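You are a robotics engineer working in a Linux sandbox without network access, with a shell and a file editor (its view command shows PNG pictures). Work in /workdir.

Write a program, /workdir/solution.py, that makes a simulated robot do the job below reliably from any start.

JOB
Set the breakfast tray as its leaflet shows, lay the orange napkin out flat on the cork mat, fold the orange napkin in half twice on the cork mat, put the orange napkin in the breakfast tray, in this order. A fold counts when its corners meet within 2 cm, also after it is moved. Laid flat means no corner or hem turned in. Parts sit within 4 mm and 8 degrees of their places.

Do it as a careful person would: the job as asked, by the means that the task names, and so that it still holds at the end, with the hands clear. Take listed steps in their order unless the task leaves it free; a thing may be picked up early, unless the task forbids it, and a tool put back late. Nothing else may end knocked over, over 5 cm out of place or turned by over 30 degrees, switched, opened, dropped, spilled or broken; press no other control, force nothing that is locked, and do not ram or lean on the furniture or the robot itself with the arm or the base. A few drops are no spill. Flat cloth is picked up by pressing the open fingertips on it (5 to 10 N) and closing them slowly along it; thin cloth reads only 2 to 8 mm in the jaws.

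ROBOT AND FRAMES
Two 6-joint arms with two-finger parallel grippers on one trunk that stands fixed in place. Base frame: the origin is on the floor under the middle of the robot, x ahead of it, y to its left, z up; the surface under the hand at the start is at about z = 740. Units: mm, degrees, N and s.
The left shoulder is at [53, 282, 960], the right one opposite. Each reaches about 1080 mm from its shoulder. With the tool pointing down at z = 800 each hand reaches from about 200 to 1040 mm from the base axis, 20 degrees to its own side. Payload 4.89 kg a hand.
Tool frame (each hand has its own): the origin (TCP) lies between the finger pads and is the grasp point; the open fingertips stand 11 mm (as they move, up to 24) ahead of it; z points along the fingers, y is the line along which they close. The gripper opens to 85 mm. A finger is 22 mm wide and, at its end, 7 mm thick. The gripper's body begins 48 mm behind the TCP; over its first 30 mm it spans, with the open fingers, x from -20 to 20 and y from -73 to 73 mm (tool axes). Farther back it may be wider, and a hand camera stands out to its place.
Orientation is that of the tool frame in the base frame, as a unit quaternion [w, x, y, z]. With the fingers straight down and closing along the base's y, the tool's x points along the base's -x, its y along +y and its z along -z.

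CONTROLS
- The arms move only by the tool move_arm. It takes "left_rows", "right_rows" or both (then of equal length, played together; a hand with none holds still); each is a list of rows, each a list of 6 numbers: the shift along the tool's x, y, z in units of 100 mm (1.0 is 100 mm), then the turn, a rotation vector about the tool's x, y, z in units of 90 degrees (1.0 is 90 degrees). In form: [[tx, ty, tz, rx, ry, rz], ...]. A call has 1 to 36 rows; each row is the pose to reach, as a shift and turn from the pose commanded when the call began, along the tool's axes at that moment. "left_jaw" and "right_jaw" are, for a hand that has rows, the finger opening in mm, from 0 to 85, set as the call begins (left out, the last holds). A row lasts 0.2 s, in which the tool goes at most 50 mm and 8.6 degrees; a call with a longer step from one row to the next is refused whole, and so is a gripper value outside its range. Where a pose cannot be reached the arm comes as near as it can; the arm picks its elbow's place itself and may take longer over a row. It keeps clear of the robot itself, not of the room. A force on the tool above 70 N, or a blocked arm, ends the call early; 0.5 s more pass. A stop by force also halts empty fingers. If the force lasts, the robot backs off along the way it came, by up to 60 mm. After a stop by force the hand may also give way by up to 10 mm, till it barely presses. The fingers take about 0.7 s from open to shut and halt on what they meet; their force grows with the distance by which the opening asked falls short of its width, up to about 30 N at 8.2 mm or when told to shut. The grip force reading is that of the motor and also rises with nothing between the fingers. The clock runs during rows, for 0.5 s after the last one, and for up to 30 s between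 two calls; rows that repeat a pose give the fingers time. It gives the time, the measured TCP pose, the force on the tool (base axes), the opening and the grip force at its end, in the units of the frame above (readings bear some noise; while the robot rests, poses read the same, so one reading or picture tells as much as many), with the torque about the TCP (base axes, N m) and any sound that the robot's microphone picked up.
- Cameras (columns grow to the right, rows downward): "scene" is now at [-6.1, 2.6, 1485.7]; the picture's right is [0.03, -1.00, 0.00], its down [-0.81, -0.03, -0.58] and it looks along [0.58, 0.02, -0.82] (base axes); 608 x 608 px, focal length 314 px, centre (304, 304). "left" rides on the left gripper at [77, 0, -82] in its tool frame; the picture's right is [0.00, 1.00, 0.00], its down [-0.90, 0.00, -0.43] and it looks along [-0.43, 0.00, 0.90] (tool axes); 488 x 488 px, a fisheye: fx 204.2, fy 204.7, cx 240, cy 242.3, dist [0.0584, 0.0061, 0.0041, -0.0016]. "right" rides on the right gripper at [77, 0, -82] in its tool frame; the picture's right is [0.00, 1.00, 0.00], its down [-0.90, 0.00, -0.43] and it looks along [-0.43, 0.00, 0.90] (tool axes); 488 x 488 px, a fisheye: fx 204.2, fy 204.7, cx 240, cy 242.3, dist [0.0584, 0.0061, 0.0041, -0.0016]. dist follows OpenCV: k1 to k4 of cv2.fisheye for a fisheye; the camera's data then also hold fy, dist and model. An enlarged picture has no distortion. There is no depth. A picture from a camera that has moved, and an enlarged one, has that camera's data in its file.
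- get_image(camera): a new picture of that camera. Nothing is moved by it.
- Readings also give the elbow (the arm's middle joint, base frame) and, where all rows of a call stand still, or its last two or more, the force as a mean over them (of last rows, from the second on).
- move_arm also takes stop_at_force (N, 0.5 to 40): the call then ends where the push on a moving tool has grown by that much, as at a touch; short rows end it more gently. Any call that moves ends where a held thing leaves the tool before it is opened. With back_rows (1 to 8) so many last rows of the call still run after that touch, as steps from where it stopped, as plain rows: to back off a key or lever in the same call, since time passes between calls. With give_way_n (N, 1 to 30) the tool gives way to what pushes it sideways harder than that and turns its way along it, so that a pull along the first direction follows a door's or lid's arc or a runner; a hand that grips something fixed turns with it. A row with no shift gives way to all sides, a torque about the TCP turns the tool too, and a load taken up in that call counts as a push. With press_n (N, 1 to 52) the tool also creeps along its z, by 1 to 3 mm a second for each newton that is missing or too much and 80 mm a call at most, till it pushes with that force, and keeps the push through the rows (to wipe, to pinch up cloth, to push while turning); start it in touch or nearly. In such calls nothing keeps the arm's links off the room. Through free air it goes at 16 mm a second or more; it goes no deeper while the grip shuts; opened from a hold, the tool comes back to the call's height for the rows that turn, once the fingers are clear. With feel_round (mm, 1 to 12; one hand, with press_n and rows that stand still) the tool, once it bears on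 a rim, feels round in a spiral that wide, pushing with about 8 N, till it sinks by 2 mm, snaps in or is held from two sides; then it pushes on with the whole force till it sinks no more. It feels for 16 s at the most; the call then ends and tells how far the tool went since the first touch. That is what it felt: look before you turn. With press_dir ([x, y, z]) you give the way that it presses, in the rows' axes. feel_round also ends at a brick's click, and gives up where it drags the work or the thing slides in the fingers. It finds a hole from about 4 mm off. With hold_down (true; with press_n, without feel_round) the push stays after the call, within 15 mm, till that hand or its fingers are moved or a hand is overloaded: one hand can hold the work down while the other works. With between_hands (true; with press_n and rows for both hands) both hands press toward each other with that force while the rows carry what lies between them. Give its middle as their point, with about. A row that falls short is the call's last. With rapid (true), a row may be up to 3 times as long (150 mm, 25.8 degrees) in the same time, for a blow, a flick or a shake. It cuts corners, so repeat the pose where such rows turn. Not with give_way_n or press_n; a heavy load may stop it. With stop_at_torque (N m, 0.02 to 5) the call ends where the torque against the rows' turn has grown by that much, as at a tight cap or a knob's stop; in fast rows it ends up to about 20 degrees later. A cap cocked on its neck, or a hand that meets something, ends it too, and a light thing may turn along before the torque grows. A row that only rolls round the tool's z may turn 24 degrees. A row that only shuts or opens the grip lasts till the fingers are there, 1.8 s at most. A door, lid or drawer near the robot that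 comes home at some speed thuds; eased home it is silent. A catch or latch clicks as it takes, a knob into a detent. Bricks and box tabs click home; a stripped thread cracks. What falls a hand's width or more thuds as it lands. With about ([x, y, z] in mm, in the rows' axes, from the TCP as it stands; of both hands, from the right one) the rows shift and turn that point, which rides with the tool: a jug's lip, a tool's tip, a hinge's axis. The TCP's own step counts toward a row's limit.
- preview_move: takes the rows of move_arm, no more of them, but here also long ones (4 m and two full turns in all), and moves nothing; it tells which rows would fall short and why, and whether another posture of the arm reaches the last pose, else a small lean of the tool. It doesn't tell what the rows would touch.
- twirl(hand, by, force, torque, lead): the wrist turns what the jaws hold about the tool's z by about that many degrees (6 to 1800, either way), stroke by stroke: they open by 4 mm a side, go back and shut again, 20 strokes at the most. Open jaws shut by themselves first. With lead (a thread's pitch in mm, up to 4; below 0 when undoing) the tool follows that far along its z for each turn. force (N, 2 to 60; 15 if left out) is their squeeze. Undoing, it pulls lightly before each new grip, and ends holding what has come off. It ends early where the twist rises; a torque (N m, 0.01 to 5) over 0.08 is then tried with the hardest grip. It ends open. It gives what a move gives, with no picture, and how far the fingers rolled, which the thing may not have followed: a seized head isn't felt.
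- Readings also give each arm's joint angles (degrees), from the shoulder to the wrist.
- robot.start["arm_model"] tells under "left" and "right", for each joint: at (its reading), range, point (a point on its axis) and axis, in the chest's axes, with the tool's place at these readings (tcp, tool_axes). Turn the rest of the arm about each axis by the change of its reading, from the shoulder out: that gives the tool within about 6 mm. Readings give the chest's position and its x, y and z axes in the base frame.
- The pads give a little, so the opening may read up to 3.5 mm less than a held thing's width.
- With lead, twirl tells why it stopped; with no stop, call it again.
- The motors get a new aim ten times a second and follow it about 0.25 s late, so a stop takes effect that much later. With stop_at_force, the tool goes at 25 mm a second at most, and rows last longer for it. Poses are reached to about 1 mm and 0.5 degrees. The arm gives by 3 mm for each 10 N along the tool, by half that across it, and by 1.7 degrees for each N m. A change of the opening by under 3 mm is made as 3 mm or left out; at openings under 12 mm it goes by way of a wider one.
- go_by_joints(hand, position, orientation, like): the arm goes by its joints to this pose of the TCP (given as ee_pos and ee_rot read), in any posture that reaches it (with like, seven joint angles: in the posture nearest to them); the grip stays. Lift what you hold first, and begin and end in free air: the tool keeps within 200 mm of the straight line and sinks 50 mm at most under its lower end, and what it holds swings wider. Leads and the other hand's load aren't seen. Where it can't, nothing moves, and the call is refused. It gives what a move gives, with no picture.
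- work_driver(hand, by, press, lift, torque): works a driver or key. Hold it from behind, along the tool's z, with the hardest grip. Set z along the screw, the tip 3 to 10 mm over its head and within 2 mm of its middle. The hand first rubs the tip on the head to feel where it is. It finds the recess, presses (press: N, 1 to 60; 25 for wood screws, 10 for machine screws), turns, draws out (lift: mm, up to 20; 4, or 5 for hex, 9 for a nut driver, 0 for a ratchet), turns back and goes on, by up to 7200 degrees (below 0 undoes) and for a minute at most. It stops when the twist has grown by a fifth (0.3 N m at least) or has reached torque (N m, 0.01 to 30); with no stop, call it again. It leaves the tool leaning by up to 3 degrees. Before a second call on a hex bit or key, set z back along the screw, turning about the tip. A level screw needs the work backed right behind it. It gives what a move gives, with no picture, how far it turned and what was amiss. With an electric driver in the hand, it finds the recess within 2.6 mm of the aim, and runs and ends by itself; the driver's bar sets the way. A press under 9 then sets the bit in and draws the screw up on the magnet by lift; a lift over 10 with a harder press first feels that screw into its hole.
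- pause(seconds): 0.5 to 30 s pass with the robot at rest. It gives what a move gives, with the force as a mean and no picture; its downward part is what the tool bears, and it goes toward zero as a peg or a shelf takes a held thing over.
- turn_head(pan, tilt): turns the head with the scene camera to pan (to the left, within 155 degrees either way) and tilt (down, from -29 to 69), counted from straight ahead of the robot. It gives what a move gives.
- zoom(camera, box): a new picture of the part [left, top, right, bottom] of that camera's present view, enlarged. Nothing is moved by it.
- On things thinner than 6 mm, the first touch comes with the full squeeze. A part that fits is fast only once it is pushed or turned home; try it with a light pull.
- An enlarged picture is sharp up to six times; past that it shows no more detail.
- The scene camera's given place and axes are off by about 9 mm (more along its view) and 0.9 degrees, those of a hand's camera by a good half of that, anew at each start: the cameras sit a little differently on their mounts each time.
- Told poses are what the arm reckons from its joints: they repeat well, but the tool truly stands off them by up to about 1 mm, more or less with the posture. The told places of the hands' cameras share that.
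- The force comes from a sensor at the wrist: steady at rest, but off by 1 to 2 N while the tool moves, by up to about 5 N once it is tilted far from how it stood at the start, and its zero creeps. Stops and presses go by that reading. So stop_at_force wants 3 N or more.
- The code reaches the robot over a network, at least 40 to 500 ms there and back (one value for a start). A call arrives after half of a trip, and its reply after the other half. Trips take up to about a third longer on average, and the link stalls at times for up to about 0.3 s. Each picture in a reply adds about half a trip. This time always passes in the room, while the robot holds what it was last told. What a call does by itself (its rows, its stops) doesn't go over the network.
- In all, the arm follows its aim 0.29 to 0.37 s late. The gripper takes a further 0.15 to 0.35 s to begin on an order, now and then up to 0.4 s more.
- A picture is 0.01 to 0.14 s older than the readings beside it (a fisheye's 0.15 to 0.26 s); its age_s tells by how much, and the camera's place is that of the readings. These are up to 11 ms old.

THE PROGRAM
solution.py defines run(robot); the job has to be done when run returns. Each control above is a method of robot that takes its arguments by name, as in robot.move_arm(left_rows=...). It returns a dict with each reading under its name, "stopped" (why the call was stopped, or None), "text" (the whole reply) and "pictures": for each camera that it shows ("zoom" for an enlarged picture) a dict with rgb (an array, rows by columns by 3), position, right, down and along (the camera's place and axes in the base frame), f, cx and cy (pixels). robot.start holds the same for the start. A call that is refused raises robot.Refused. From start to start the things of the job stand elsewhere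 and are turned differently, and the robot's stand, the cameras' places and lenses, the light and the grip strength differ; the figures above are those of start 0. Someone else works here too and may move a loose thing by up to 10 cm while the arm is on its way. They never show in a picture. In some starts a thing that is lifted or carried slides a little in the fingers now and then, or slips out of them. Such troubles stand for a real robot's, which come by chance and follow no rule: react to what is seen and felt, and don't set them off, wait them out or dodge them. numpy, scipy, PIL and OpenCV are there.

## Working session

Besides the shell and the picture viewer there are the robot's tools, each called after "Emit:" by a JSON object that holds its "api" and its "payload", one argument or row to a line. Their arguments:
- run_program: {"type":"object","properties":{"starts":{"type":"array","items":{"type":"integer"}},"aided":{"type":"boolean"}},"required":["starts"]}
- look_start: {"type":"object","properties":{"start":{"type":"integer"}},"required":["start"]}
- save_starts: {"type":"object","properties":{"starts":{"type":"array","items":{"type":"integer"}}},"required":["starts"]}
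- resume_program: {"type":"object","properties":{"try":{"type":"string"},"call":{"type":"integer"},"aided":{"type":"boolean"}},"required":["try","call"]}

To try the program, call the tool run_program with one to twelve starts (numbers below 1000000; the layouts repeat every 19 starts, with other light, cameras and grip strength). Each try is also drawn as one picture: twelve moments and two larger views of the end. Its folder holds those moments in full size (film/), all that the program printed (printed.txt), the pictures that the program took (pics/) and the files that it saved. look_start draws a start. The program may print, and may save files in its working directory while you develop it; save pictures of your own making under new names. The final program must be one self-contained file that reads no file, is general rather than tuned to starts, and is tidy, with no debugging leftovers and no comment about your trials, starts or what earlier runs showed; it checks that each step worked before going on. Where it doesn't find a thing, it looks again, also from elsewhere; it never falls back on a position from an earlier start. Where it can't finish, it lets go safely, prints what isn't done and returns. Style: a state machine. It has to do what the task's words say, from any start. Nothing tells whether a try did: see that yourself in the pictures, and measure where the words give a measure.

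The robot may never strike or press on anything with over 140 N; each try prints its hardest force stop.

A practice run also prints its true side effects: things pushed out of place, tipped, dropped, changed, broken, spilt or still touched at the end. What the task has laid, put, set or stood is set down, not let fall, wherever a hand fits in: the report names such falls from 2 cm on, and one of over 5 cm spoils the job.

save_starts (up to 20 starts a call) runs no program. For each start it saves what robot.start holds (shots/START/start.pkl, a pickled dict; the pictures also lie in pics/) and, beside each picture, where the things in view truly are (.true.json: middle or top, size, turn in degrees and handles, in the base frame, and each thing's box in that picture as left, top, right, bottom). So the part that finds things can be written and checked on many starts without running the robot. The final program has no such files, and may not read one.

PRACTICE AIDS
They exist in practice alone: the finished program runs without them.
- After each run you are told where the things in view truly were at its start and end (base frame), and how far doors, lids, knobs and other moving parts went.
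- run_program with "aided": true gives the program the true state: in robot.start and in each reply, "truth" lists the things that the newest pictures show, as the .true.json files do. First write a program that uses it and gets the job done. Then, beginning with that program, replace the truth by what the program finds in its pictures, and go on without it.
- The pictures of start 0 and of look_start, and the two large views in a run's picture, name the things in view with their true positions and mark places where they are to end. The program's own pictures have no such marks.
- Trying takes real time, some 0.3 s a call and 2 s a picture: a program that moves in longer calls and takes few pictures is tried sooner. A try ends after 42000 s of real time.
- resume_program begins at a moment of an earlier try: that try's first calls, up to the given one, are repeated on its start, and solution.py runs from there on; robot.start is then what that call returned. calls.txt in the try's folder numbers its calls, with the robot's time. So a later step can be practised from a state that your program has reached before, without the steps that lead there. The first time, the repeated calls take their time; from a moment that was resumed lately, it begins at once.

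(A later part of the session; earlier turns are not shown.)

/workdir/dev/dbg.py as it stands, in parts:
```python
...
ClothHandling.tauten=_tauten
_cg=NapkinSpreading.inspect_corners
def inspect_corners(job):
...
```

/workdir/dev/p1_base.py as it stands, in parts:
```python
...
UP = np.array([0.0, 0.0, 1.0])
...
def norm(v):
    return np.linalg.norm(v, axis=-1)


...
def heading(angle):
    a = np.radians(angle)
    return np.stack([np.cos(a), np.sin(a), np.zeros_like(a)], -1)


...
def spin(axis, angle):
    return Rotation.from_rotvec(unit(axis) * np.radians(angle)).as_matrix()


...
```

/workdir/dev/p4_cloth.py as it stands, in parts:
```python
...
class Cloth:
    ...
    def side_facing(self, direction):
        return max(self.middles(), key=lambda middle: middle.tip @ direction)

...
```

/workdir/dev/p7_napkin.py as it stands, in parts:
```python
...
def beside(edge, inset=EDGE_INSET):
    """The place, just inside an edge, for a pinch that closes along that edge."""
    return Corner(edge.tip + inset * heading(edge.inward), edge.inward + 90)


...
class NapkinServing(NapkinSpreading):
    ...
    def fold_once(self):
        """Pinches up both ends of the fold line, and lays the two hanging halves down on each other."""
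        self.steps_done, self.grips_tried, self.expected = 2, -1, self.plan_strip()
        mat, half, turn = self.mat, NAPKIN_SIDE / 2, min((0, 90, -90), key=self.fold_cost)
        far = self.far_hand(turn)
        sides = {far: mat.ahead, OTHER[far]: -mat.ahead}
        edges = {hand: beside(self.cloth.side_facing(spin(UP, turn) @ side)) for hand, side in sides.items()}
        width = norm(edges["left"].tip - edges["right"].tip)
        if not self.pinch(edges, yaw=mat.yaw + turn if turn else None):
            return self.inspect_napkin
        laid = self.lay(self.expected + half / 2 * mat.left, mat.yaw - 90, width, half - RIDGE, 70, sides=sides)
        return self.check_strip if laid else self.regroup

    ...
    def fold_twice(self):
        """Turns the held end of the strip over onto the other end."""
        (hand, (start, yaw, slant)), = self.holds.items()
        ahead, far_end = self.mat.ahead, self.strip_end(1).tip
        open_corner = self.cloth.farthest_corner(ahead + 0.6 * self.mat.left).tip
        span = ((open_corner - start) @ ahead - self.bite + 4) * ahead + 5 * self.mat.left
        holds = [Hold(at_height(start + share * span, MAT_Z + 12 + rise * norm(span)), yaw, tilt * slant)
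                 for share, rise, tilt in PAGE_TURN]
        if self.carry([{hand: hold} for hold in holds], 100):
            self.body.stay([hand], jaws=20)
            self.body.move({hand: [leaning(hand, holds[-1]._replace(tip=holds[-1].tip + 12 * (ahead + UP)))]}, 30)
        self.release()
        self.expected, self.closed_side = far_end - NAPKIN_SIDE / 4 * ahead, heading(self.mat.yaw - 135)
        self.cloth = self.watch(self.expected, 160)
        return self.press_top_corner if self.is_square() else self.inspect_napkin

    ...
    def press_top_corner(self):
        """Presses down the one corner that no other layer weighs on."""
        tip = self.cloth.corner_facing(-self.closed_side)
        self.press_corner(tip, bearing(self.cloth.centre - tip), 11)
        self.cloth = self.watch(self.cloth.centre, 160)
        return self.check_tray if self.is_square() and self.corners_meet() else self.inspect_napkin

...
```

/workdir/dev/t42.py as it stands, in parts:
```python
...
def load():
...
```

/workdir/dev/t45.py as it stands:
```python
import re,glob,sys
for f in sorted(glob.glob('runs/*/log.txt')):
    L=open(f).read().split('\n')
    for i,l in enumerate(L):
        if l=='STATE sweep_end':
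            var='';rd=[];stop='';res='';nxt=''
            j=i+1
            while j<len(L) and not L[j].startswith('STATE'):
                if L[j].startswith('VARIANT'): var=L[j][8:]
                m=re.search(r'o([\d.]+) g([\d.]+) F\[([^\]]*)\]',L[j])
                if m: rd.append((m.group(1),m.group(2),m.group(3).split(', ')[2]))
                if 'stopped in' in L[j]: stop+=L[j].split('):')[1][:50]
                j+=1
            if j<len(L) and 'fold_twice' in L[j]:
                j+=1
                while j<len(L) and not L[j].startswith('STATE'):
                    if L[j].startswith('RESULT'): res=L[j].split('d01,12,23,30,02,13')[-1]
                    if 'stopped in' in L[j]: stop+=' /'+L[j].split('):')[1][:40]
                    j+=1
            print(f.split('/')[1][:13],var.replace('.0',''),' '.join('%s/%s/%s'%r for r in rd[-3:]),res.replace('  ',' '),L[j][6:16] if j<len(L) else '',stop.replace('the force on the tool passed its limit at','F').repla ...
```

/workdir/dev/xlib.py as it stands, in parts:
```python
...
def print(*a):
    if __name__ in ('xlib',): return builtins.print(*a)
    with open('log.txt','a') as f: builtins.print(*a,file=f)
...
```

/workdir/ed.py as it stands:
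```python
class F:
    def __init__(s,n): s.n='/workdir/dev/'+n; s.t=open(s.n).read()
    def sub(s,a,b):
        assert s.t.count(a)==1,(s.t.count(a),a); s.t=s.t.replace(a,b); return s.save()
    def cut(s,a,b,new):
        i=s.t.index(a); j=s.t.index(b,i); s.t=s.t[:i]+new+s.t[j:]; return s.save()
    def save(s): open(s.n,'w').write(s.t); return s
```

```bash
cd /workdir && cat > dev/t54.py <<'E'
import glob,re,pickle,numpy as np,os,json,sys
rows=[]
for f in sorted(sum([glob.glob('runs/%s_*/log.txt'%r) for r in sys.argv[1:]],[])):
    d=os.path.dirname(f)
    if not os.path.exists(d+'/cal.pkl'): continue
    m=pickle.load(open(d+'/cal.pkl','rb'))[1]; a=np.radians(m[2]); R=np.array([[np.cos(a),np.sin(a),0],[-np.sin(a),np.cos(a),0],[0,0,1]])
    nap=None; cur=None; st=''
    for l in open(f):
        if l.startswith('     nap'): nap=(np.array(json.loads(l[9:l.rindex(']')+1]))+.5-[m[0],m[1],744])@R.T
        elif l.startswith('STATE'): st=l.split()[1]
        elif l.startswith('TURN'):
            t=int(l.split()[1]); b=np.radians(t); Q=np.array([[np.cos(b),np.sin(b),0],[-np.sin(b),np.cos(b),0],[0,0,1]]); c=(nap-nap.mean(0))@Q.T
            o=[np.argmax(c[:,:2]@v) for v in ((1,1),(1,-1),(-1,1),(-1,-1))]; cur=dict(s=d[5:].replace('_start',':'),t=t,o=o,z0=nap[o,2])
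        elif l.startswith('RESULT') and cur:
            k=l.split()[1]; o=cur['o']
            if k not in cur: cur[k]=nap[o].copy()
            if k=='press_top_corner': rows.append(cur); cur=None
F=lambda v:'(%3d %3d %3d)'%tuple(v)
A=[]
for r in rows:
    if 'check_strip' not in r: continue
    c=r['check_strip']; p=r['press_top_corner']; g=np.linalg.norm(p[:,None]-p,axis=2).max()
    A.append(np.r_[c[1]-c[0],p[1]-p[0],p[3]-p[0],p[2]-p[0],g])
    if g>14.5: print(r['s'],'t%3d'%r['t'],'z0',r['z0'].astype(int),'strip far',F(c[1]-c[0]),'| L2',F(p[1]-p[0]),'L3',F(p[3]-p[0]),'L4',F(p[2]-p[0]),'g%.0f'%g)
A=np.array(A); np.set_printoptions(precision=1,suppress=True,linewidth=200)
print(len(A),'median',np.median(A,0)); print('mad',1.48*np.median(abs(A-np.median(A,0)),0)); print(np.sort(A[:,-1]).round())
pickle.dump(rows,open('/tmp/folds.pkl','wb'))
E
python3 dev/t54.py 078 079
```

```text
078:212 t 90 z0 [ 8  3 22  0] strip far (  0  -2  -9) | L2 (  0  -4  -4) L3 (  4   1  -1) L4 (-21 -49   0) g57
078:219 t-90 z0 [0 9 0 0] strip far ( 10  -2  -2) | L2 (  5   0   0) L3 (  6   1   4) L4 ( 13   8   4) g17
078:223 t  0 z0 [0 6 0 0] strip far (-19 -18   0) | L2 (-19 -16  -1) L3 (  9  -2   2) L4 (  4   6   4) g34
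078:223 t  0 z0 [7 9 0 0] strip far ( -5   0 -11) | L2 ( -4   0   0) L3 ( 13   0   1) L4 ( 10   7   3) g18
078:224 t  0 z0 [0 0 0 3] strip far ( -4  -3   0) | L2 (-17   1   0) L3 ( -4  -2   8) L4 ( -3   0   8) g17
078:257 t-90 z0 [0 1 0 0] strip far ( -1   0   0) | L2 (  0   0  -1) L3 ( -2   0  14) L4 ( -2   5  15) g17
079:304 t  0 z0 [0 0 0 0] strip far ( -5  -3  -1) | L2 ( -5  -3  -1) L3 ( 10  -3   1) L4 ( -3 -12   7) g17
079:305 t  0 z0 [0 0 0 1] strip far ( -6  -3  -1) | L2 ( -6  -3   0) L3 ( 10  -5   5) L4 (  6   3   1) g18
079:315 t  0 z0 [5 8 1 0] strip far ( -4  -4  -8) | L2 ( -5  -5   0) L3 (  5   2   2) L4 (  5   5   1) g16
079:316 t  0 z0 [5 1 2 0] strip far ( -2  -2  -8) | L2 ( -3  -2   0) L3 ( 11  -1   2) L4 (  7   2   0) g15
079:318 t  0 z0 [ 0  0 14  5] strip far (  1  -1   0) | L2 (  1  -1   0) L3 (  0  -3  13) L4 (  6   4   0) g17
079:333 t  0 z0 [ 0 10  0  1] strip far ( -4  -4   0) | L2 ( -2  -4   0) L3 (  2   4  10) L4 (  4   6   9) g16
33 median [-1.  -3.  -1.  -2.  -2.   0.   3.  -2.   2.   2.   4.9  1.  13. ]
mad [3.  1.5 1.5 4.3 3.  0.  7.1 2.3 3.  4.4 3.  1.5 3.9]
[ 6.  6.  6.  6.  9.  9. 10. 10. 10. 10. 11. 11. 12. 12. 12. 12. 13. 13. 13. 14. 14. 15. 16. 16. 17. 17. 17. 17. 17. 18. 18. 34. 57.]
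```

```bash
cd /workdir && cat > _e.py <<'E'
from ed import F
f=F('p7_napkin.py')
f.sub('''@ ahead - self.bite + 4) * ahead''','''@ ahead - self.bite + 2) * ahead''')
f.sub('''        edges = {hand: beside(self.cloth.side_facing(spin(UP, turn) @ side)) for hand, side in sides.items()}
''','''        edges = {hand: beside(self.cloth.side_facing(spin(UP, turn) @ side)) for hand, side in sides.items()}
        toward_top_layer = 2 * heading(mat.yaw + turn + 90)
        edges = {hand: edge._replace(tip=edge.tip + toward_top_layer) for hand, edge in edges.items()}
''')
E
python3 _e.py; rm _e.py; python3 dev/t9.py 2>&1 | tail -5 | cut -c1-200; ./mf
```

```text
    self.cloth = self.lay(tail, way, 0, self.length, 140) and self.watch(tail + 100 * heading(way), 200)
                                                              ~~~~~~~~~~^^^^^^^^^^^^^^^^^^^^^^^^^^^^^^^^
  File "/workdir/dev/p7_napkin.py", line 96, in watch
    return find_cloth(self.body.zoom(hand, circle(around, half)), around, 1.3 * half, rack_of(self.tray))
TypeError: find_cloth() takes 3 positional arguments but 4 were given
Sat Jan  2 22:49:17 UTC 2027
```

Emit:
{"api": "run_program", "payload": {
  "starts": [342,343,344,346,347,351,352,353,355,356,357,360],
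  "aided": true
}}

```text
start 342: the program ran to its end; ended at 995 s after 507 calls; force stops 0; side effects: none; picture: runs/081_start342/film.png
truly, at the start (base frame, mm): egg cup middle [620.0, -327.0, 763.0], turned -99.0 degrees; boiled egg middle [646.0, -480.0, 767.0], turned 27.0 degrees; salt pot middle [620.0, -168.0, 768.0], turned 9.0 degrees; pepper pot middle [616.0, -104.0, 768.0], turned 99.0 degrees; little jam jar middle [578.0, -243.0, 762.0], turned 9.0 degrees; orange napkin middle [728.0, 420.0, 760.0], its own corners [[690.0, 433.0, 743.0], [741.0, 335.0, 743.0], [768.0, 535.0, 752.0], [696.0, 510.0, 740.0]], 22% lying open; cork mat top [763.0, 125.0, 743.0], turned -90.0 degrees; breakfast tray top [788.0, -220.0, 746.0], turned -90.0 degrees; egg ring middle [606.0, -402.0, 746.0], turned -90.0 degrees; breakfast tray middle [788.0, -260.0, 752.0], turned -90.0 degrees
truly, at the end (base frame, mm): egg cup middle [867.0, -380.0, 769.0], turned -100.0 degrees; boiled egg middle [867.0, -380.0, 797.0], turned 27.0 degrees; salt pot middle [755.0, -379.0, 774.0], turned 10.0 degrees; pepper pot middle [702.0, -379.0, 774.0], turned 100.0 degrees; little jam jar middle [809.0, -379.0, 768.0], turned 9.0 degrees; orange napkin middle [767.0, -230.0, 749.0], its own corners [[708.0, -152.0, 753.0], [702.0, -155.0, 755.0], [700.0, -158.0, 755.0], [709.0, -154.0, 747.0]], 26% lying open; cork mat top [763.0, 125.0, 743.0], turned -90.0 degrees; breakfast tray top [787.0, -220.0, 746.0], turned -90.0 degrees; rack post middle [643.0, 870.0, 872.0], turned -90.0 degrees; egg ring middle [606.0, -402.0, 746.0], turned -90.0 degrees
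steps 4

start 343: the program ran to its end; ended at 1151 s after 481 calls; force stops 0; side effects: none; picture: runs/081_start343/film.png
truly, at the start (base frame, mm): egg cup middle [499.0, -271.0, 763.0], turned -81.0 degrees; boiled egg middle [517.0, -383.0, 771.0], turned -94.0 degrees; salt pot middle [513.0, -181.0, 768.0], turned -163.0 degrees; pepper pot middle [530.0, -61.0, 768.0], turned -5.0 degrees; little jam jar middle [514.0, -457.0, 762.0], turned 66.0 degrees; orange napkin middle [657.0, 454.0, 758.0], its own corners [[615.0, 467.0, 745.0], [640.0, 379.0, 741.0], [657.0, 536.0, 756.0], [644.0, 545.0, 741.0]], 20% lying open; cork mat top [663.0, 175.0, 743.0], turned -90.0 degrees; breakfast tray top [688.0, -170.0, 746.0], turned -90.0 degrees; breakfast tray middle [688.0, -210.0, 752.0], turned -90.0 degrees; egg ring middle [517.0, -383.0, 746.0], turned -94.0 degrees
truly, at the end (base frame, mm): egg cup middle [767.0, -331.0, 769.0], turned -75.0 degrees; boiled egg middle [768.0, -331.0, 797.0], turned -100.0 degrees; salt pot middle [655.0, -330.0, 774.0], turned -163.0 degrees; pepper pot middle [603.0, -329.0, 774.0], turned -5.0 degrees; little jam jar middle [709.0, -330.0, 768.0], turned 62.0 degrees; orange napkin middle [753.0, 177.0, 752.0], its own corners [[739.0, 16.0, 744.0], [674.0, 272.0, 753.0], [784.0, 359.0, 752.0], [673.0, 130.0, 759.0]], 35% lying open; cork mat top [663.0, 175.0, 743.0], turned -90.0 degrees; breakfast tray top [687.0, -170.0, 746.0], turned -90.0 degrees; egg ring middle [517.0, -384.0, 746.0], turned -94.0 degrees; rack post middle [543.0, 920.0, 872.0], turned -90.0 degrees; brownie middle [588.0, -762.0, 762.0], turned -87.0 degrees; rack post middle [613.0, 920.0, 872.0],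 turned -90.0 degrees
steps 1

start 344: the program ran to its end; ended at 628 s after 348 calls; force stops 0; side effects: none; picture: runs/081_start344/film.png
truly, at the start (base frame, mm): egg cup middle [447.0, -326.0, 763.0], turned 118.0 degrees; boiled egg middle [447.0, -642.0, 767.0], turned 97.0 degrees; salt pot middle [469.0, -488.0, 768.0], turned 155.0 degrees; pepper pot middle [407.0, -242.0, 768.0], turned 135.0 degrees; little jam jar middle [456.0, -409.0, 762.0], turned 104.0 degrees; orange napkin middle [592.0, 258.0, 761.0], its own corners [[566.0, 282.0, 741.0], [604.0, 178.0, 743.0], [542.0, 284.0, 741.0], [581.0, 364.0, 741.0]], 19% lying open; cork mat top [613.0, -25.0, 743.0], turned -90.0 degrees; breakfast tray top [638.0, -370.0, 746.0], turned -90.0 degrees; egg ring middle [456.0, -552.0, 746.0], turned -90.0 degrees; breakfast tray middle [638.0, -410.0, 752.0], turned -90.0 degrees; breakfast tray leaflet middle [922.0, -429.0, 873.0], turned -83.0 degrees
truly, at the end (base frame, mm): egg cup middle [719.0, -530.0, 769.0], turned 113.0 degrees; boiled egg middle [719.0, -530.0, 797.0], turned 97.0 degrees; salt pot middle [606.0, -531.0, 774.0], turned 148.0 degrees; pepper pot middle [554.0, -529.0, 774.0], turned 135.0 degrees; little jam jar middle [660.0, -531.0, 768.0], turned 98.0 degrees; orange napkin middle [616.0, -384.0, 750.0], its own corners [[552.0, -314.0, 748.0], [548.0, -308.0, 748.0], [551.0, -310.0, 756.0], [550.0, -314.0, 747.0]], 26% lying open; cork mat top [613.0, -25.0, 743.0], turned -90.0 degrees; breakfast tray top [637.0, -370.0, 746.0], turned -90.0 degrees; rack post middle [563.0, 720.0, 872.0], turned -90.0 degrees; rack post middle [633.0, 720.0, 872.0], turned -90.0 degrees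; egg ring middle [456.0, -552.0, 746.0], turned -90.0 degrees; rack post middle [703.0, 720.0, 872.0], turned -90.0 degrees
steps 4

start 346: the program ran to its end; ended at 753 s after 357 calls; force stops 0; side effects: none; picture: runs/081_start346/film.png
truly, at the start (base frame, mm): egg cup middle [506.0, -329.0, 763.0], turned -80.0 degrees; boiled egg middle [517.0, -405.0, 771.0], turned -71.0 degrees; salt pot middle [478.0, -104.0, 768.0], turned 72.0 degrees; pepper pot middle [605.0, -482.0, 768.0], turned 123.0 degrees; little jam jar middle [509.0, -222.0, 762.0], turned -91.0 degrees; orange napkin middle [658.0, 467.0, 762.0], its own corners [[655.0, 504.0, 741.0], [620.0, 389.0, 741.0], [645.0, 458.0, 795.0], [721.0, 575.0, 741.0]], 23% lying open; cork mat top [663.0, 125.0, 743.0], turned -90.0 degrees; breakfast tray top [688.0, -220.0, 746.0], turned -90.0 degrees; breakfast tray middle [688.0, -260.0, 752.0], turned -90.0 degrees; egg ring middle [517.0, -405.0, 746.0], turned -71.0 degrees; breakfast tray leaflet middle [961.0, -266.0, 873.0], turned -96.0 degrees
truly, at the end (base frame, mm): egg cup middle [766.0, -381.0, 769.0], turned -40.0 degrees; boiled egg middle [766.0, -381.0, 797.0], turned -75.0 degrees; salt pot middle [654.0, -379.0, 774.0], turned 72.0 degrees; pepper pot middle [603.0, -379.0, 774.0], turned 123.0 degrees; little jam jar middle [709.0, -379.0, 768.0], turned -91.0 degrees; orange napkin middle [670.0, -230.0, 749.0], its own corners [[607.0, -156.0, 747.0], [602.0, -155.0, 748.0], [600.0, -158.0, 748.0], [606.0, -157.0, 747.0]], 26% lying open; cork mat top [663.0, 125.0, 743.0], turned -90.0 degrees; breakfast tray top [686.0, -220.0, 746.0], turned -90.0 degrees; rack post middle [543.0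, 870.0, 872.0], turned -90.0 degrees; egg ring middle [517.0, -406.0, 746.0], turned -71.0 degrees; rack post middle [613.0, 870.0, 872.0], turned -90.0 degrees; brownie middle [588.0, -812.0, 762.0], turned -87.0 degrees
steps 4

start 347: the program ran to its end; ended at 1124 s after 535 calls; force stops 0; side effects: none; picture: runs/081_start347/film.png
truly, at the start (base frame, mm): egg cup middle [665.0, -596.0, 763.0], turned -92.0 degrees; boiled egg middle [548.0, -504.0, 771.0], turned -95.0 degrees; salt pot middle [573.0, -223.0, 768.0], turned 11.0 degrees; pepper pot middle [561.0, -444.0, 768.0], turned 94.0 degrees; little jam jar middle [560.0, -346.0, 762.0], turned -82.0 degrees; orange napkin middle [691.0, 333.0, 762.0], its own corners [[673.0, 370.0, 742.0], [653.0, 260.0, 742.0], [642.0, 349.0, 786.0], [725.0, 425.0, 741.0]], 18% lying open; cork mat top [713.0, 25.0, 743.0], turned -90.0 degrees; breakfast tray top [738.0, -320.0, 746.0], turned -90.0 degrees; egg ring middle [548.0, -504.0, 746.0], turned -95.0 degrees; breakfast tray middle [738.0, -360.0, 752.0], turned -90.0 degrees
truly, at the end (base frame, mm): egg cup middle [817.0, -481.0, 769.0], turned -93.0 degrees; boiled egg middle [816.0, -481.0, 797.0], turned -123.0 degrees; salt pot middle [705.0, -481.0, 774.0], turned 11.0 degrees; pepper pot middle [653.0, -480.0, 774.0], turned 95.0 degrees; little jam jar middle [759.0, -481.0, 768.0], turned -111.0 degrees; orange napkin middle [717.0, -332.0, 750.0], its own corners [[671.0, -250.0, 756.0], [684.0, -271.0, 748.0], [665.0, -254.0, 753.0], [658.0, -255.0, 747.0]], 26% lying open; cork mat top [713.0, 25.0, 743.0], turned -90.0 degrees; breakfast tray top [737.0, -321.0, 746.0], turned -90.0 degrees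; rack post middle [593.0, 770.0, 872.0], turned -90.0 degrees; rack post middle [663.0, 770.0, 872.0], turned -90.0 degrees; egg ring middle [548.0, -504.0, 746.0], turned -95.0 degrees; rack post middle [733.0, 770.0, 872.0], turned -90.0 degrees
steps 4

start 351: the program ran to its end; ended at 684 s after 361 calls; force stops 0; side effects: none; picture: runs/081_start351/film.png
truly, at the start (base frame, mm): egg cup middle [645.0, -373.0, 763.0], turned -8.0 degrees; boiled egg middle [673.0, -515.0, 767.0], turned -106.0 degrees; salt pot middle [653.0, -188.0, 768.0], turned 72.0 degrees; pepper pot middle [759.0, -527.0, 768.0], turned 44.0 degrees; little jam jar middle [667.0, -300.0, 762.0], turned 73.0 degrees; orange napkin middle [785.0, 366.0, 763.0], its own corners [[781.0, 395.0, 741.0], [769.0, 280.0, 742.0], [754.0, 336.0, 786.0], [818.0, 465.0, 741.0]], 19% lying open; cork mat top [813.0, 75.0, 743.0], turned -90.0 degrees; breakfast tray top [838.0, -270.0, 746.0], turned -90.0 degrees; egg ring middle [656.0, -452.0, 746.0], turned -90.0 degrees; breakfast tray middle [838.0, -310.0, 752.0], turned -90.0 degrees
truly, at the end (base frame, mm): egg cup middle [917.0, -430.0, 769.0], turned -18.0 degrees; boiled egg middle [917.0, -430.0, 797.0], turned -107.0 degrees; salt pot middle [806.0, -428.0, 774.0], turned 72.0 degrees; pepper pot middle [754.0, -429.0, 774.0], turned 44.0 degrees; little jam jar middle [860.0, -429.0, 768.0], turned 73.0 degrees; orange napkin middle [841.0, -261.0, 750.0], its own corners [[801.0, -173.0, 748.0], [809.0, -179.0, 752.0], [806.0, -166.0, 747.0], [804.0, -168.0, 748.0]], 26% lying open; cork mat top [813.0, 75.0, 743.0], turned -90.0 degrees; breakfast tray top [837.0, -270.0, 746.0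], turned -90.0 degrees; rack post middle [693.0, 820.0, 872.0], turned -90.0 degrees
steps 4

start 352: the program ran to its end; ended at 1155 s after 535 calls; force stops 0; side effects: none; picture: runs/081_start352/film.png
truly, at the start (base frame, mm): egg cup middle [304.0, -320.0, 763.0], turned -86.0 degrees; boiled egg middle [357.0, -513.0, 767.0], turned -100.0 degrees; salt pot middle [276.0, -90.0, 768.0], turned -67.0 degrees; pepper pot middle [273.0, -212.0, 768.0], turned 132.0 degrees; little jam jar middle [332.0, -235.0, 762.0], turned -95.0 degrees; orange napkin middle [419.0, 458.0, 762.0], its own corners [[398.0, 476.0, 741.0], [432.0, 374.0, 743.0], [368.0, 499.0, 754.0], [419.0, 560.0, 741.0]], 17% lying open; cork mat top [463.0, 125.0, 743.0], turned -90.0 degrees; breakfast tray top [488.0, -220.0, 746.0], turned -90.0 degrees; breakfast tray middle [488.0, -260.0, 752.0], turned -90.0 degrees; breakfast tray leaflet middle [796.0, -89.0, 873.0], turned -82.0 degrees; egg ring middle [306.0, -402.0, 746.0], turned -90.0 degrees
truly, at the end (base frame, mm): egg cup middle [569.0, -380.0, 769.0], turned -86.0 degrees; boiled egg middle [569.0, -380.0, 797.0], turned -100.0 degrees; salt pot middle [457.0, -380.0, 774.0], turned -66.0 degrees; pepper pot middle [405.0, -380.0, 774.0], turned 133.0 degrees; little jam jar middle [511.0, -380.0, 768.0], turned -95.0 degrees; orange napkin middle [566.0, 269.0, 750.0], its own corners [[689.0, 156.0, 748.0], [451.0, 226.0, 751.0], [464.0, 367.0, 741.0], [649.0, 185.0, 764.0]], 33% lying open; cork mat top [463.0, 125.0, 743.0], turned -90.0 degrees; breakfast tray top [488.0, -220.0, 746.0], turned -90.0 degrees; rack post middle [553.0, 870.0, 872.0], turned -90.0 degrees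; lemon square middle [488.0, -812.0, 762.0], turned -92.0 degrees; brownie middle [388.0, -812.0, 762.0], turned -87.0 degrees
steps 1

start 353: the program ran to its end; ended at 661 s after 346 calls; force stops 0; side effects: none; picture: runs/081_start353/film.png
truly, at the start (base frame, mm): egg cup middle [749.0, -420.0, 763.0], turned -77.0 degrees; boiled egg middle [675.0, -278.0, 767.0], turned -47.0 degrees; salt pot middle [633.0, -57.0, 768.0], turned -101.0 degrees; pepper pot middle [627.0, -119.0, 768.0], turned -100.0 degrees; little jam jar middle [645.0, -186.0, 762.0], turned -13.0 degrees; orange napkin middle [843.0, 474.0, 759.0], its own corners [[812.0, 479.0, 743.0], [851.0, 384.0, 742.0], [792.0, 528.0, 764.0], [805.0, 546.0, 741.0]], 20% lying open; cork mat top [813.0, 175.0, 743.0], turned -90.0 degrees; breakfast tray top [838.0, -170.0, 746.0], turned -90.0 degrees; egg ring middle [656.0, -352.0, 746.0], turned -90.0 degrees; breakfast tray middle [838.0, -210.0, 752.0], turned -90.0 degrees
truly, at the end (base frame, mm): egg cup middle [919.0, -329.0, 769.0], turned -28.0 degrees; boiled egg middle [919.0, -329.0, 797.0], turned -47.0 degrees; salt pot middle [807.0, -329.0, 774.0], turned -131.0 degrees; pepper pot middle [755.0, -328.0, 774.0], turned -100.0 degrees; little jam jar middle [861.0, -329.0, 768.0], turned -12.0 degrees; orange napkin middle [849.0, -169.0, 749.0], its own corners [[846.0, -73.0, 750.0], [850.0, -72.0, 749.0], [849.0, -71.0, 748.0], [840.0, -74.0, 753.0]], 26% lying open; cork mat top [813.0, 175.0, 743.0], turned -90.0 degrees; breakfast tray top [838.0, -170.0, 746.0], turned -90.0 degrees
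steps 4

start 355: the program ran to its end; ended at 1066 s after 488 calls; force stops 0; side effects: none; picture: runs/081_start355/film.png
truly, at the start (base frame, mm): egg cup middle [676.0, -323.0, 763.0], turned -90.0 degrees; boiled egg middle [697.0, -496.0, 767.0], turned 25.0 degrees; salt pot middle [614.0, -178.0, 768.0], turned -75.0 degrees; pepper pot middle [650.0, -85.0, 768.0], turned -9.0 degrees; little jam jar middle [674.0, -253.0, 762.0], turned -64.0 degrees; orange napkin middle [879.0, 426.0, 762.0], its own corners [[844.0, 438.0, 743.0], [888.0, 346.0, 742.0], [842.0, 396.0, 780.0], [839.0, 506.0, 741.0]], 18% lying open; cork mat top [813.0, 125.0, 743.0], turned -90.0 degrees; breakfast tray top [838.0, -220.0, 746.0], turned -90.0 degrees; egg ring middle [656.0, -402.0, 746.0], turned -90.0 degrees; breakfast tray middle [838.0, -260.0, 752.0], turned -90.0 degrees
truly, at the end (base frame, mm): egg cup middle [917.0, -381.0, 769.0], turned -50.0 degrees; boiled egg middle [917.0, -381.0, 798.0], turned 25.0 degrees; salt pot middle [806.0, -380.0, 774.0], turned -77.0 degrees; pepper pot middle [753.0, -380.0, 774.0], turned -10.0 degrees; little jam jar middle [860.0, -379.0, 768.0], turned -64.0 degrees; orange napkin middle [835.0, -227.0, 750.0], its own corners [[784.0, -141.0, 747.0], [787.0, -151.0, 751.0], [791.0, -143.0, 747.0], [788.0, -143.0, 747.0]], 26% lying open; cork mat top [813.0, 125.0, 743.0], turned -90.0 degrees; breakfast tray top [837.0, -220.0, 746.0], turned -90.0 degrees
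steps 4

start 356: the program ran to its end; ended at 767 s after 354 calls; force stops 0; side effects: none; picture: runs/081_start356/film.png
truly, at the start (base frame, mm): egg cup middle [248.0, -669.0, 763.0], turned -108.0 degrees; boiled egg middle [295.0, -572.0, 767.0], turned 139.0 degrees; salt pot middle [380.0, -494.0, 768.0], turned -135.0 degrees; pepper pot middle [352.0, -542.0, 768.0], turned -121.0 degrees; little jam jar middle [320.0, -634.0, 762.0], turned -144.0 degrees; orange napkin middle [854.0, -250.0, 763.0], its own corners [[865.0, -211.0, 741.0], [785.0, -297.0, 743.0], [850.0, -216.0, 767.0], [958.0, -195.0, 741.0]], 20% lying open; cork mat top [663.0, -486.0, 743.0], turned -135.0 degrees; breakfast tray top [437.0, -748.0, 746.0], turned -135.0 degrees; egg ring middle [180.0, -748.0, 746.0], turned -135.0 degrees; breakfast tray middle [409.0, -776.0, 752.0], turned -135.0 degrees; lemon square middle [18.0, -1167.0, 762.0], turned -137.0 degrees; brownie middle [-52.0, -1096.0, 762.0], turned -132.0 degrees; breakfast tray leaflet middle [596.0, -1009.0, 873.0], turned -132.0 degrees; cooling board middle [-47.0, -1162.0, 745.0], turned -135.0 degrees
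truly, at the end (base frame, mm): egg cup middle [380.0, -917.0, 769.0], turned -109.0 degrees; boiled egg middle [381.0, -917.0, 797.0], turned 119.0 degrees; salt pot middle [301.0, -838.0, 774.0], turned -106.0 degrees; pepper pot middle [264.0, -800.0, 774.0], turned -122.0 degrees; little jam jar middle [339.0, -877.0, 768.0], turned -151.0 degrees; orange napkin middle [425.0, -752.0, 750.0], its own corners [[450.0, -660.0, 747.0], [445.0, -657.0, 749.0], [449.0, -655.0, 747.0], [450.0, -660.0, 747.0]], 26% lying open; cork mat top [663.0, -486.0, 743.0], turned -135.0 degrees; breakfast tray top [436.0, -747.0, 746.0], turned -135.0 degrees; egg ring middle [180.0, -748.0, 746.0], turned -135.0 degrees; breakfast tray middle [408.0, -776.0, 752.0], turned -135.0 degrees
steps 4

start 357: the program ran to its end; ended at 1372 s after 599 calls; force stops 0; side effects: none; picture: runs/081_start357/film.png
truly, at the start (base frame, mm): egg cup middle [500.0, -469.0, 763.0], turned -94.0 degrees; boiled egg middle [536.0, -650.0, 767.0], turned -106.0 degrees; salt pot middle [523.0, -261.0, 768.0], turned -31.0 degrees; pepper pot middle [501.0, -324.0, 768.0], turned 58.0 degrees; little jam jar middle [512.0, -405.0, 762.0], turned -91.0 degrees; orange napkin middle [691.0, 272.0, 760.0], its own corners [[650.0, 294.0, 742.0], [703.0, 197.0, 743.0], [687.0, 369.0, 761.0], [646.0, 352.0, 741.0]], 19% lying open; cork mat top [663.0, -25.0, 743.0], turned -90.0 degrees; breakfast tray top [688.0, -370.0, 746.0], turned -90.0 degrees; breakfast tray middle [688.0, -410.0, 752.0], turned -90.0 degrees; egg ring middle [506.0, -552.0, 746.0], turned -90.0 degrees; breakfast tray leaflet middle [998.0, -417.0, 873.0], turned -87.0 degrees
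truly, at the end (base frame, mm): egg cup middle [768.0, -530.0, 769.0], turned -83.0 degrees; boiled egg middle [768.0, -529.0, 797.0], turned -106.0 degrees; salt pot middle [655.0, -528.0, 774.0], turned -33.0 degrees; pepper pot middle [603.0, -528.0, 774.0], turned 57.0 degrees; little jam jar middle [709.0, -528.0, 768.0], turned -92.0 degrees; orange napkin middle [666.0, -382.0, 750.0], its own corners [[602.0, -311.0, 752.0], [603.0, -325.0, 748.0], [597.0, -314.0, 762.0], [603.0, -312.0, 748.0]], 26% lying open; cork mat top [663.0, -25.0, 743.0], turned -90.0 degrees; breakfast tray top [687.0, -370.0, 746.0], turned -90.0 degrees; rack post middle [543.0, 720.0, 872.0], turned -90.0 degrees; rack post middle [613.0, 720.0, 872.0], turned -90.0 degrees; egg ring middle [506.0, -552.0, 746.0], turned -90.0 degrees; rack post middle [683.0, 720.0, 872.0], turned -90.0 degrees; rack post middle [753.0, 720.0, 872.0], turned -90.0 degrees
steps 4

start 360: the program ran to its end; ended at 620 s after 328 calls; force stops 0; side effects: none; picture: runs/081_start360/film.png
truly, at the start (base frame, mm): egg cup middle [574.0, -320.0, 763.0], turned -86.0 degrees; boiled egg middle [617.0, -505.0, 767.0], turned 174.0 degrees; salt pot middle [559.0, -115.0, 768.0], turned 152.0 degrees; pepper pot middle [561.0, -185.0, 768.0], turned 82.0 degrees; little jam jar middle [575.0, -249.0, 762.0], turned -103.0 degrees; orange napkin middle [700.0, 451.0, 761.0], its own corners [[663.0, 457.0, 741.0], [720.0, 365.0, 741.0], [637.0, 474.0, 747.0], [657.0, 535.0, 741.0]], 20% lying open; cork mat top [713.0, 125.0, 743.0], turned -90.0 degrees; breakfast tray top [738.0, -220.0, 746.0], turned -90.0 degrees; breakfast tray middle [738.0, -260.0,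 752.0], turned -90.0 degrees; egg ring middle [556.0, -402.0, 746.0], turned -90.0 degrees; breakfast tray leaflet middle [989.0, -336.0, 873.0], turned -92.0 degrees
truly, at the end (base frame, mm): egg cup middle [818.0, -380.0, 769.0], turned -46.0 degrees; boiled egg middle [818.0, -380.0, 797.0], turned 174.0 degrees; salt pot middle [707.0, -381.0, 774.0], turned 166.0 degrees; pepper pot middle [653.0, -381.0, 774.0], turned 80.0 degrees; little jam jar middle [760.0, -380.0, 768.0], turned -82.0 degrees; orange napkin middle [722.0, -231.0, 749.0], its own corners [[661.0, -156.0, 748.0], [657.0, -159.0, 754.0], [655.0, -160.0, 754.0], [658.0, -156.0, 747.0]], 26% lying open; cork mat top [713.0, 125.0, 743.0], turned -90.0 degrees; breakfast tray top [738.0, -221.0, 746.0], turned -90.0 degrees; rack post middle [593.0, 870.0, 872.0], turned -90.0 degrees; egg ring middle [556.0, -402.0, 746.0], turned -90.0 degrees; rack post middle [663.0, 870.0, 872.0], turned -90.0 degrees
steps 4
```

```bash
cd /workdir && ./fin; ./story 081 | sed 's/inspect_corners/IC/g; s/check_strip{[0-9]*}//g; s/choose pick carry seat[!S]* check/P/g; s/choose tell_salt pick carry seat[!S]* check/S/g; s/press_top_corner/PT/g; s/check_tray //g; s/draw([^)]*)/d/g'; python3 dev/t54.py 081; python3 dev/t45.py | grep ^081; grep -H FANNING runs/081_*/log.txt | sed 's/runs.081_start//; s/.log.txt:FANNING//' | tr '\n' ';'
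```

```text
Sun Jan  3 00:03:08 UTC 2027
081_start342   [507 995.2s r3063 (.22) s P P P S choose pick carry set_aside!S!S choose look_at_suspect P choose find INS heap(.23) d d X(.55) X(.63) X(.45) X(.77) INS(.76) sides(.65) spread!S(.61) slide_back(.98) INS IC fold_once{6,22}(.5) (.52) scoop_end(.51) fold_twice{23}(.26) PT{24}(.26) serve(.26) check_served{24} serve(.26) check_served{29} INS heap(.24) d X(.52) INS(.55) sides(.5) spread!S(.66) slide_back(.96) INS IC(.96) INS(.96) IC fold_once{7,8}(.48) (.5) scoop_end(.51) fold_twice{13}(.26) PT{10}(.26) serve(.26) check_served{13}
081_start343   [481 1151.1s r4278 (.2) s choose pick carry seat set_aside!S!S choose look_at_suspect P P P S P choose find INS heap(.22) d d X(.44) X(.34) X(.41) X(.32) next_edge regroup(.33) d d d d X(.49) X(.38) X(.39) X(.33) next_edge regroup(.33) d X(.33) X(.32) X
081_start344   [348 627.9s r1524 (.19) s P P choose pick carry set_aside!S!S choose look_at_suspect P S P choose find INS heap(.19) d d X(.43) INS(.48) sides(.44) spread!S(.6) slide_back(.97) INS IC(.97) INS IC fold_once{12,20}(.48) (.51) scoop_end(.5) fold_twice{12}(.26) PT{12}(.26) serve(.26) check_served{10}
081_start346   [357 752.4s r1930 (.23) s choose pick!S!S start_over searchs P P P S P choose find INS heap(.24) d d X(.57) X(.74) INS(.74) sides(.66) spread!S(.67) slide_back(.99) INS IC(.99) INS IC fold_once{7,11}(.49) (.49) scoop_end(.49) fold_twice{8}(.26) PT{8}(.26) serve(.26) check_served{7}
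081_start347   [535 1124.3s r3663 (.18) s P P choose pick start_over searchs P S P choose find INS heap(.18) d d X(.23) X(.25) X(.34) X(.45) next_edge regroup(.45) d X(.45) X(.33) X(.58) X(.41) next_edge regroup(.41) d X(.5) X(.73) INS(.74) sides(.63) spread!S(.63) slide_back(.97) INS IC(.97) INS IC turn_round(.88) spread!S(.62) slide_back(.98) INS IC(.98) INS IC fold_once{15,18}(.49) (.5) scoop_end(.49) fold_twice{31}(.27) PT{30}(.27) serve(.26) check_served{30}
081_start351   [361 684.5s r1922 (.19) s P P P S P choose find INS heap(.19) d X(.39) X(.51) lay_across(.49) X(.76) INS(.77) sides(.67) spread!S(.63) slide_back(.97) INS slide_back(.98) INS IC(.98) INS IC fold_once{6,16}(.48) (.5) scoop_end(.49) fold_twice{13}(.26) PT{13}(.26) serve(.25) check_served{13} serve(.26) check_served{14}
081_start352   [535 1154.7s r4268 (.17) s P P P S P choose find INS heap(.17) d d X(.52) X(.57) X(.33) X(.59) next_edge regroup(.59) d X(.39) X(.29) X!S(.12) regroup(.13) d d d X(.49) X(.64) INS(.65) sides(.6) spread!S(.66) slide_back(.98) INS(.96) IC(.96) INS IC(.96) INS IC fold_once{8,19}(.49) (.5) sweep_end(.48) (.49) sweep_end(.47) (.48) sweep_end(.46) (.48) INS d X(.42) next_edge regroup(.42) d edge!L(.32) X
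081_start353   [346 660.8s r1741 (.2) s P P P S P choose find INS heap(.17) d d X(.53) INS(.54) sides(.5) spread!S(.59) slide_back(.96) INS IC fold_once{2,11}(.48) (.51) scoop_end(.5) fold_twice{8}(.26) PT{6}(.26) serve(.26) check_served{6} serve(.26) check_served{11} serve(.26) check_served{11} serve(.26) check_served{11}
081_start355   [488 1065.7s r3450 (.18) s P P P S P choose find INS heap(.17) d d X(.33) X(.34) X(.27) X(.28) next_edge regroup d d edge!L(.33) X(.47) INS(.48) sides(.46) spread!S(.65) slide_back(.97) INS IC(.98) INS IC(.98) INS IC turn_over(.89) X(.79) INS(.8) sides(.69) spread!S(.62) slide_back(.99) INS IC(.0) INS IC fold_once{5,15}(.49) (.5) scoop_end(.49) fold_twice{14}(.26) PT{12}(.26) serve(.26) check_served{11}
081_start356   [354 767.2s r2142 (.2) s P P choose pick start_over searchs P S P choose find INS heap(.17) d d X(.35) X(.35) X(.56) INS(.57) INS sides(.52) spread!S(.62) slide_back(.97) INS(.96) IC(.0) INS(.99) IC fold_once{4,8}(.49) (.52) scoop_end(.51) fold_twice{6}(.26) PT{6}(.26) serve(.26) check_served{6}
081_start357   [599 1372.3s r3850 (.19) s choose pick carry!L set_aside start_over searchs P P P S P choose find INS heap(.17) d d X(.54) X(.7) INS(.71) sides(.65) spread!S(.64) slide_back(.98) INS IC(.98) INS IC fold_once{3,6}(.49) (.5) scoop_end(.49) fold_twice{14}(.26) INS heap!L(.23) d d d d X(.47) X(.67) INS(.67) sides(.58) spread!S(.64) slide_back(.96) INS IC(.98) INS IC(.98) INS IC turn_round(.89) spread!S(.64) slide_back(.98) INS IC(.98) INS IC fold_once{13,24}(.49) (.5) scoop_end(.48) fold_twice{20}(.26) PT{18}(.25) serve(.26) check_served{19}
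081_start360   [328 619.4s r1524 (.2) s P P P choose tell_salt pick S P choose find INS heap(.19) d d X(.61) INS(.63) sides(.56) spread!S(.52) slide_back(.95) INS IC(.96) INS IC fold_once{8,15}(.48) (.49) scoop_end(.48) fold_twice{11}(.27) PT{11}(.27) serve(.26) check_served{9}
081:342 t  0 z0 [0 9 0 0] strip far (  4   1  -3) | L2 (  4   2  -1) L3 (-14 -11   2) L4 (  2   3   7) g24
081:347 t-90 z0 [11 16  9  0] strip far (  3   4 -13) | L2 (-15  12  -6) L3 ( -6   4  -2) L4 (-17 -17  -4) g30
081:357 t 90 z0 [12  0 14  2] strip far (  3   1 -14) | L2 ( -3  -1  -4) L3 (  0   2   4) L4 (-16  -5  -3) g18
11 median [ 2.   1.  -6.  -1.   0.7 -1.  -2.   2.   3.  -1.   4.   0.  12.3]
mad [2.9 1.5 8.9 3.  1.9 1.5 3.  4.4 3.  4.4 3.  1.5 6.7]
[ 5.  6.  8. 10. 11. 12. 12. 13. 18. 24. 30.]
081_start352  14.0/2.6/9.1 8.8/31.6/61.0 9.2/34.1/-0.2  check_stri 
081_start352  13.6/1.7/10.4 10.0/31.0/27.0 10.0/30.5/-0.3  check_stri 
081_start352  13.2/1.3/7.9 8.8/33.3/11.1 2.4/11.4/-0.1  check_stri 
342 14.7;342 20.5;342 6.8;342 10.1;344 8.8;344 4.6;346 1.9;346 4.9;347 8.5;347 6.4;351 13.5;351 13.7;353 2.0;353 9.6;355 12.9;355 11.0;356 4.6;356 5.2;357 9.9;357 2.2;360 5.2;360 10.0;
```

```bash
cd /workdir; cat > dev/t55.py <<'E'
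import glob,re,pickle,numpy as np,os,json,sys
rows=[];turns=[]
for f in sorted(sum([glob.glob('runs/%s_*/log.txt'%r) for r in sys.argv[1:]],[])):
    d=os.path.dirname(f)
    if not os.path.exists(d+'/cal.pkl'): continue
    m=pickle.load(open(d+'/cal.pkl','rb'))[1]
    nap=None; cur=None; gaps=None; pend=None; flatz=None
    for l in open(f):
        if l.startswith('     nap'): nap=np.array(json.loads(l[9:l.rindex(']')+1]))+.5
        elif l.startswith('STATE'):
            st=l.split()[1]
            if st=='turn_over': pend=(d[5:].replace('_start',':'),(nap[:,2]-744).astype(int),gaps); gaps=None
        elif l.startswith('GAPS'): gaps=json.loads(l[l.index('['):l.index(']')+1])  # FR FL NL NR
        elif l.startswith('TURN'):
            t=int(l.split()[1]); g=np.roll(np.roll(gaps,1),-t//90)  # NR FR FL NL
            cur=dict(s=d[5:].replace('_start',':'),g=g,L10=m[0]<500,over=pend is not None)
            if pend: turns.append((*pend,(nap[:,2]-744).astype(int),gaps)); pend=None
        elif l.startswith('RESULT') and cur:
            k=l.split()[1]; cur[k]=np.linalg.norm(nap[:,None]-nap,axis=2).max()
            if k=='fold_twice' and not cur['L10']: rows.append(cur)
for r in rows: r['m']=r.get('press_top_corner',r['fold_twice']); r['w']=max(r['m'],r.get('check_served',0)); r['k']=np.sort(r['g'])[::-1]; r['k3']=max(r['g'][[0,1,3]])
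rows.sort(key=lambda r:-r['k3'])
print(len(rows),'NR FR FL NL mat/served')
print(' | '.join('%s%s %.0f/%.0f'%(str(r['g']).replace('  ',' '),'o'*r['over'],r['m'],r.get('check_served',0)) for r in rows))
for t in turns: print(*t)
E
python3 dev/t55.py 072 073 075 076 078 079 081
```

```text
50 NR FR FL NL mat/served
[ 6 6 13 27]o 57/54 | [ 6 21 5 9] 10/21 | [ 9 11 14 21] 18/19 | [ 5 20 15 15] 13/6 | [14 8 8 19]o 12/11 | [ 1 18 11 13] 12/8 | [ 5 18 15 18] 30/31 | [ 9 2 15 17] 13/10 | [ 4 17 17 11] 12/7 | [ 5 16 8 10] 14/8 | [ 5 16 10 15] 12/6 | [ 4 16 13 7] 10/13 | [ 8 13 13 16] 12/10 | [ 4 15 6 7] 11/5 | [ 5 13 19 15] 11/9 | [11 3 17 14] 13/13 | [ 4 14 11 7] 14/10 | [ 6 8 5 14] 6/6 | [ 6 14 4 3] 34/9 | [ 9 10 6 14] 13/14 | [ 3 12 10 13] 10/4 | [ 9 12 12 13] 12/13 | [ 5 13 10 5] 16/13 | [13 11 5 9] 17/16 | [ 5 6 13 12] 9/11 | [ 6 12 9 10] 6/6 | [ 4 12 13 10] 12/5 | [ 8 12 10 3] 18/9 | [ 5 12 6 4] 24/29 | [ 2 11 9 12] 14/0 | [ 7 9 6 11] 6/14 | [ 7 10 7 11] 6/10 | [ 5 11 8 5] 18/7 | [ 3 10 5 7] 17/16 | [ 5 10 9 6] 11/19 | [ 5 10 11 7]o 18/0 | [ 6 9 14 9]o 13/9 | [7 8 5 9] 12/8 | [4 8 7 9] 13/13 | [9 6 9 4] 9/7 | [ 5 9 17 9] 8/7 | [ 4 7 10 8] 9/10 | [3 7 9 8]o 15/6 | [8 4 7 4] 5/6 | [7 7 4 1] 13/13 | [ 7 7 11 5] 17/11 | [ 7 3 12 4] 10/10 | [ 4 3 15 7] 10/6 | [4 6 9 5] 13/0 | [ 6 5 13 2] 6/11
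073:142 [0 0 0 9] None [7 0 2 0] [14, 9, 6, 9]
078:212 [ 0 12  3  0] [7, 38, 11, 6] [ 8 22  0  3] [6, 6, 13, 27]
078:238 [1 0 2 0] [8, 10, 5, 17] [4 7 0 6] [11, 8, 9, 10]
078:276 [0 0 0 0] None [11  8  4  4] [7, 16, 13, 12]
078:276 [20  8  1  3] [7, 16, 13, 12] [0 0 0 0] [8, 8, 6, 6]
078:295 [7 1 2 0] None [9 1 4 0] [9, 13, 7, 10]
078:295 [ 0  2  1 12] [9, 13, 7, 10] [7 0 0 0] [5, 15, 13, 3]
079:314 [9 0 8 3] [12, 3, 13, 19] [0 1 0 5] [13, 7, 4, 3]
079:316 [0 0 0 0] None [5 2 0 1] [7, 9, 8, 3]
079:319 [16 17  2  8] [29, 44, 4, 12] [0 0 0 0] [10, 11, 7, 5]
081:355 [ 0 12  0  3] [6, 10, 5, 22] [10  0  1  0] [14, 8, 8, 19]
```

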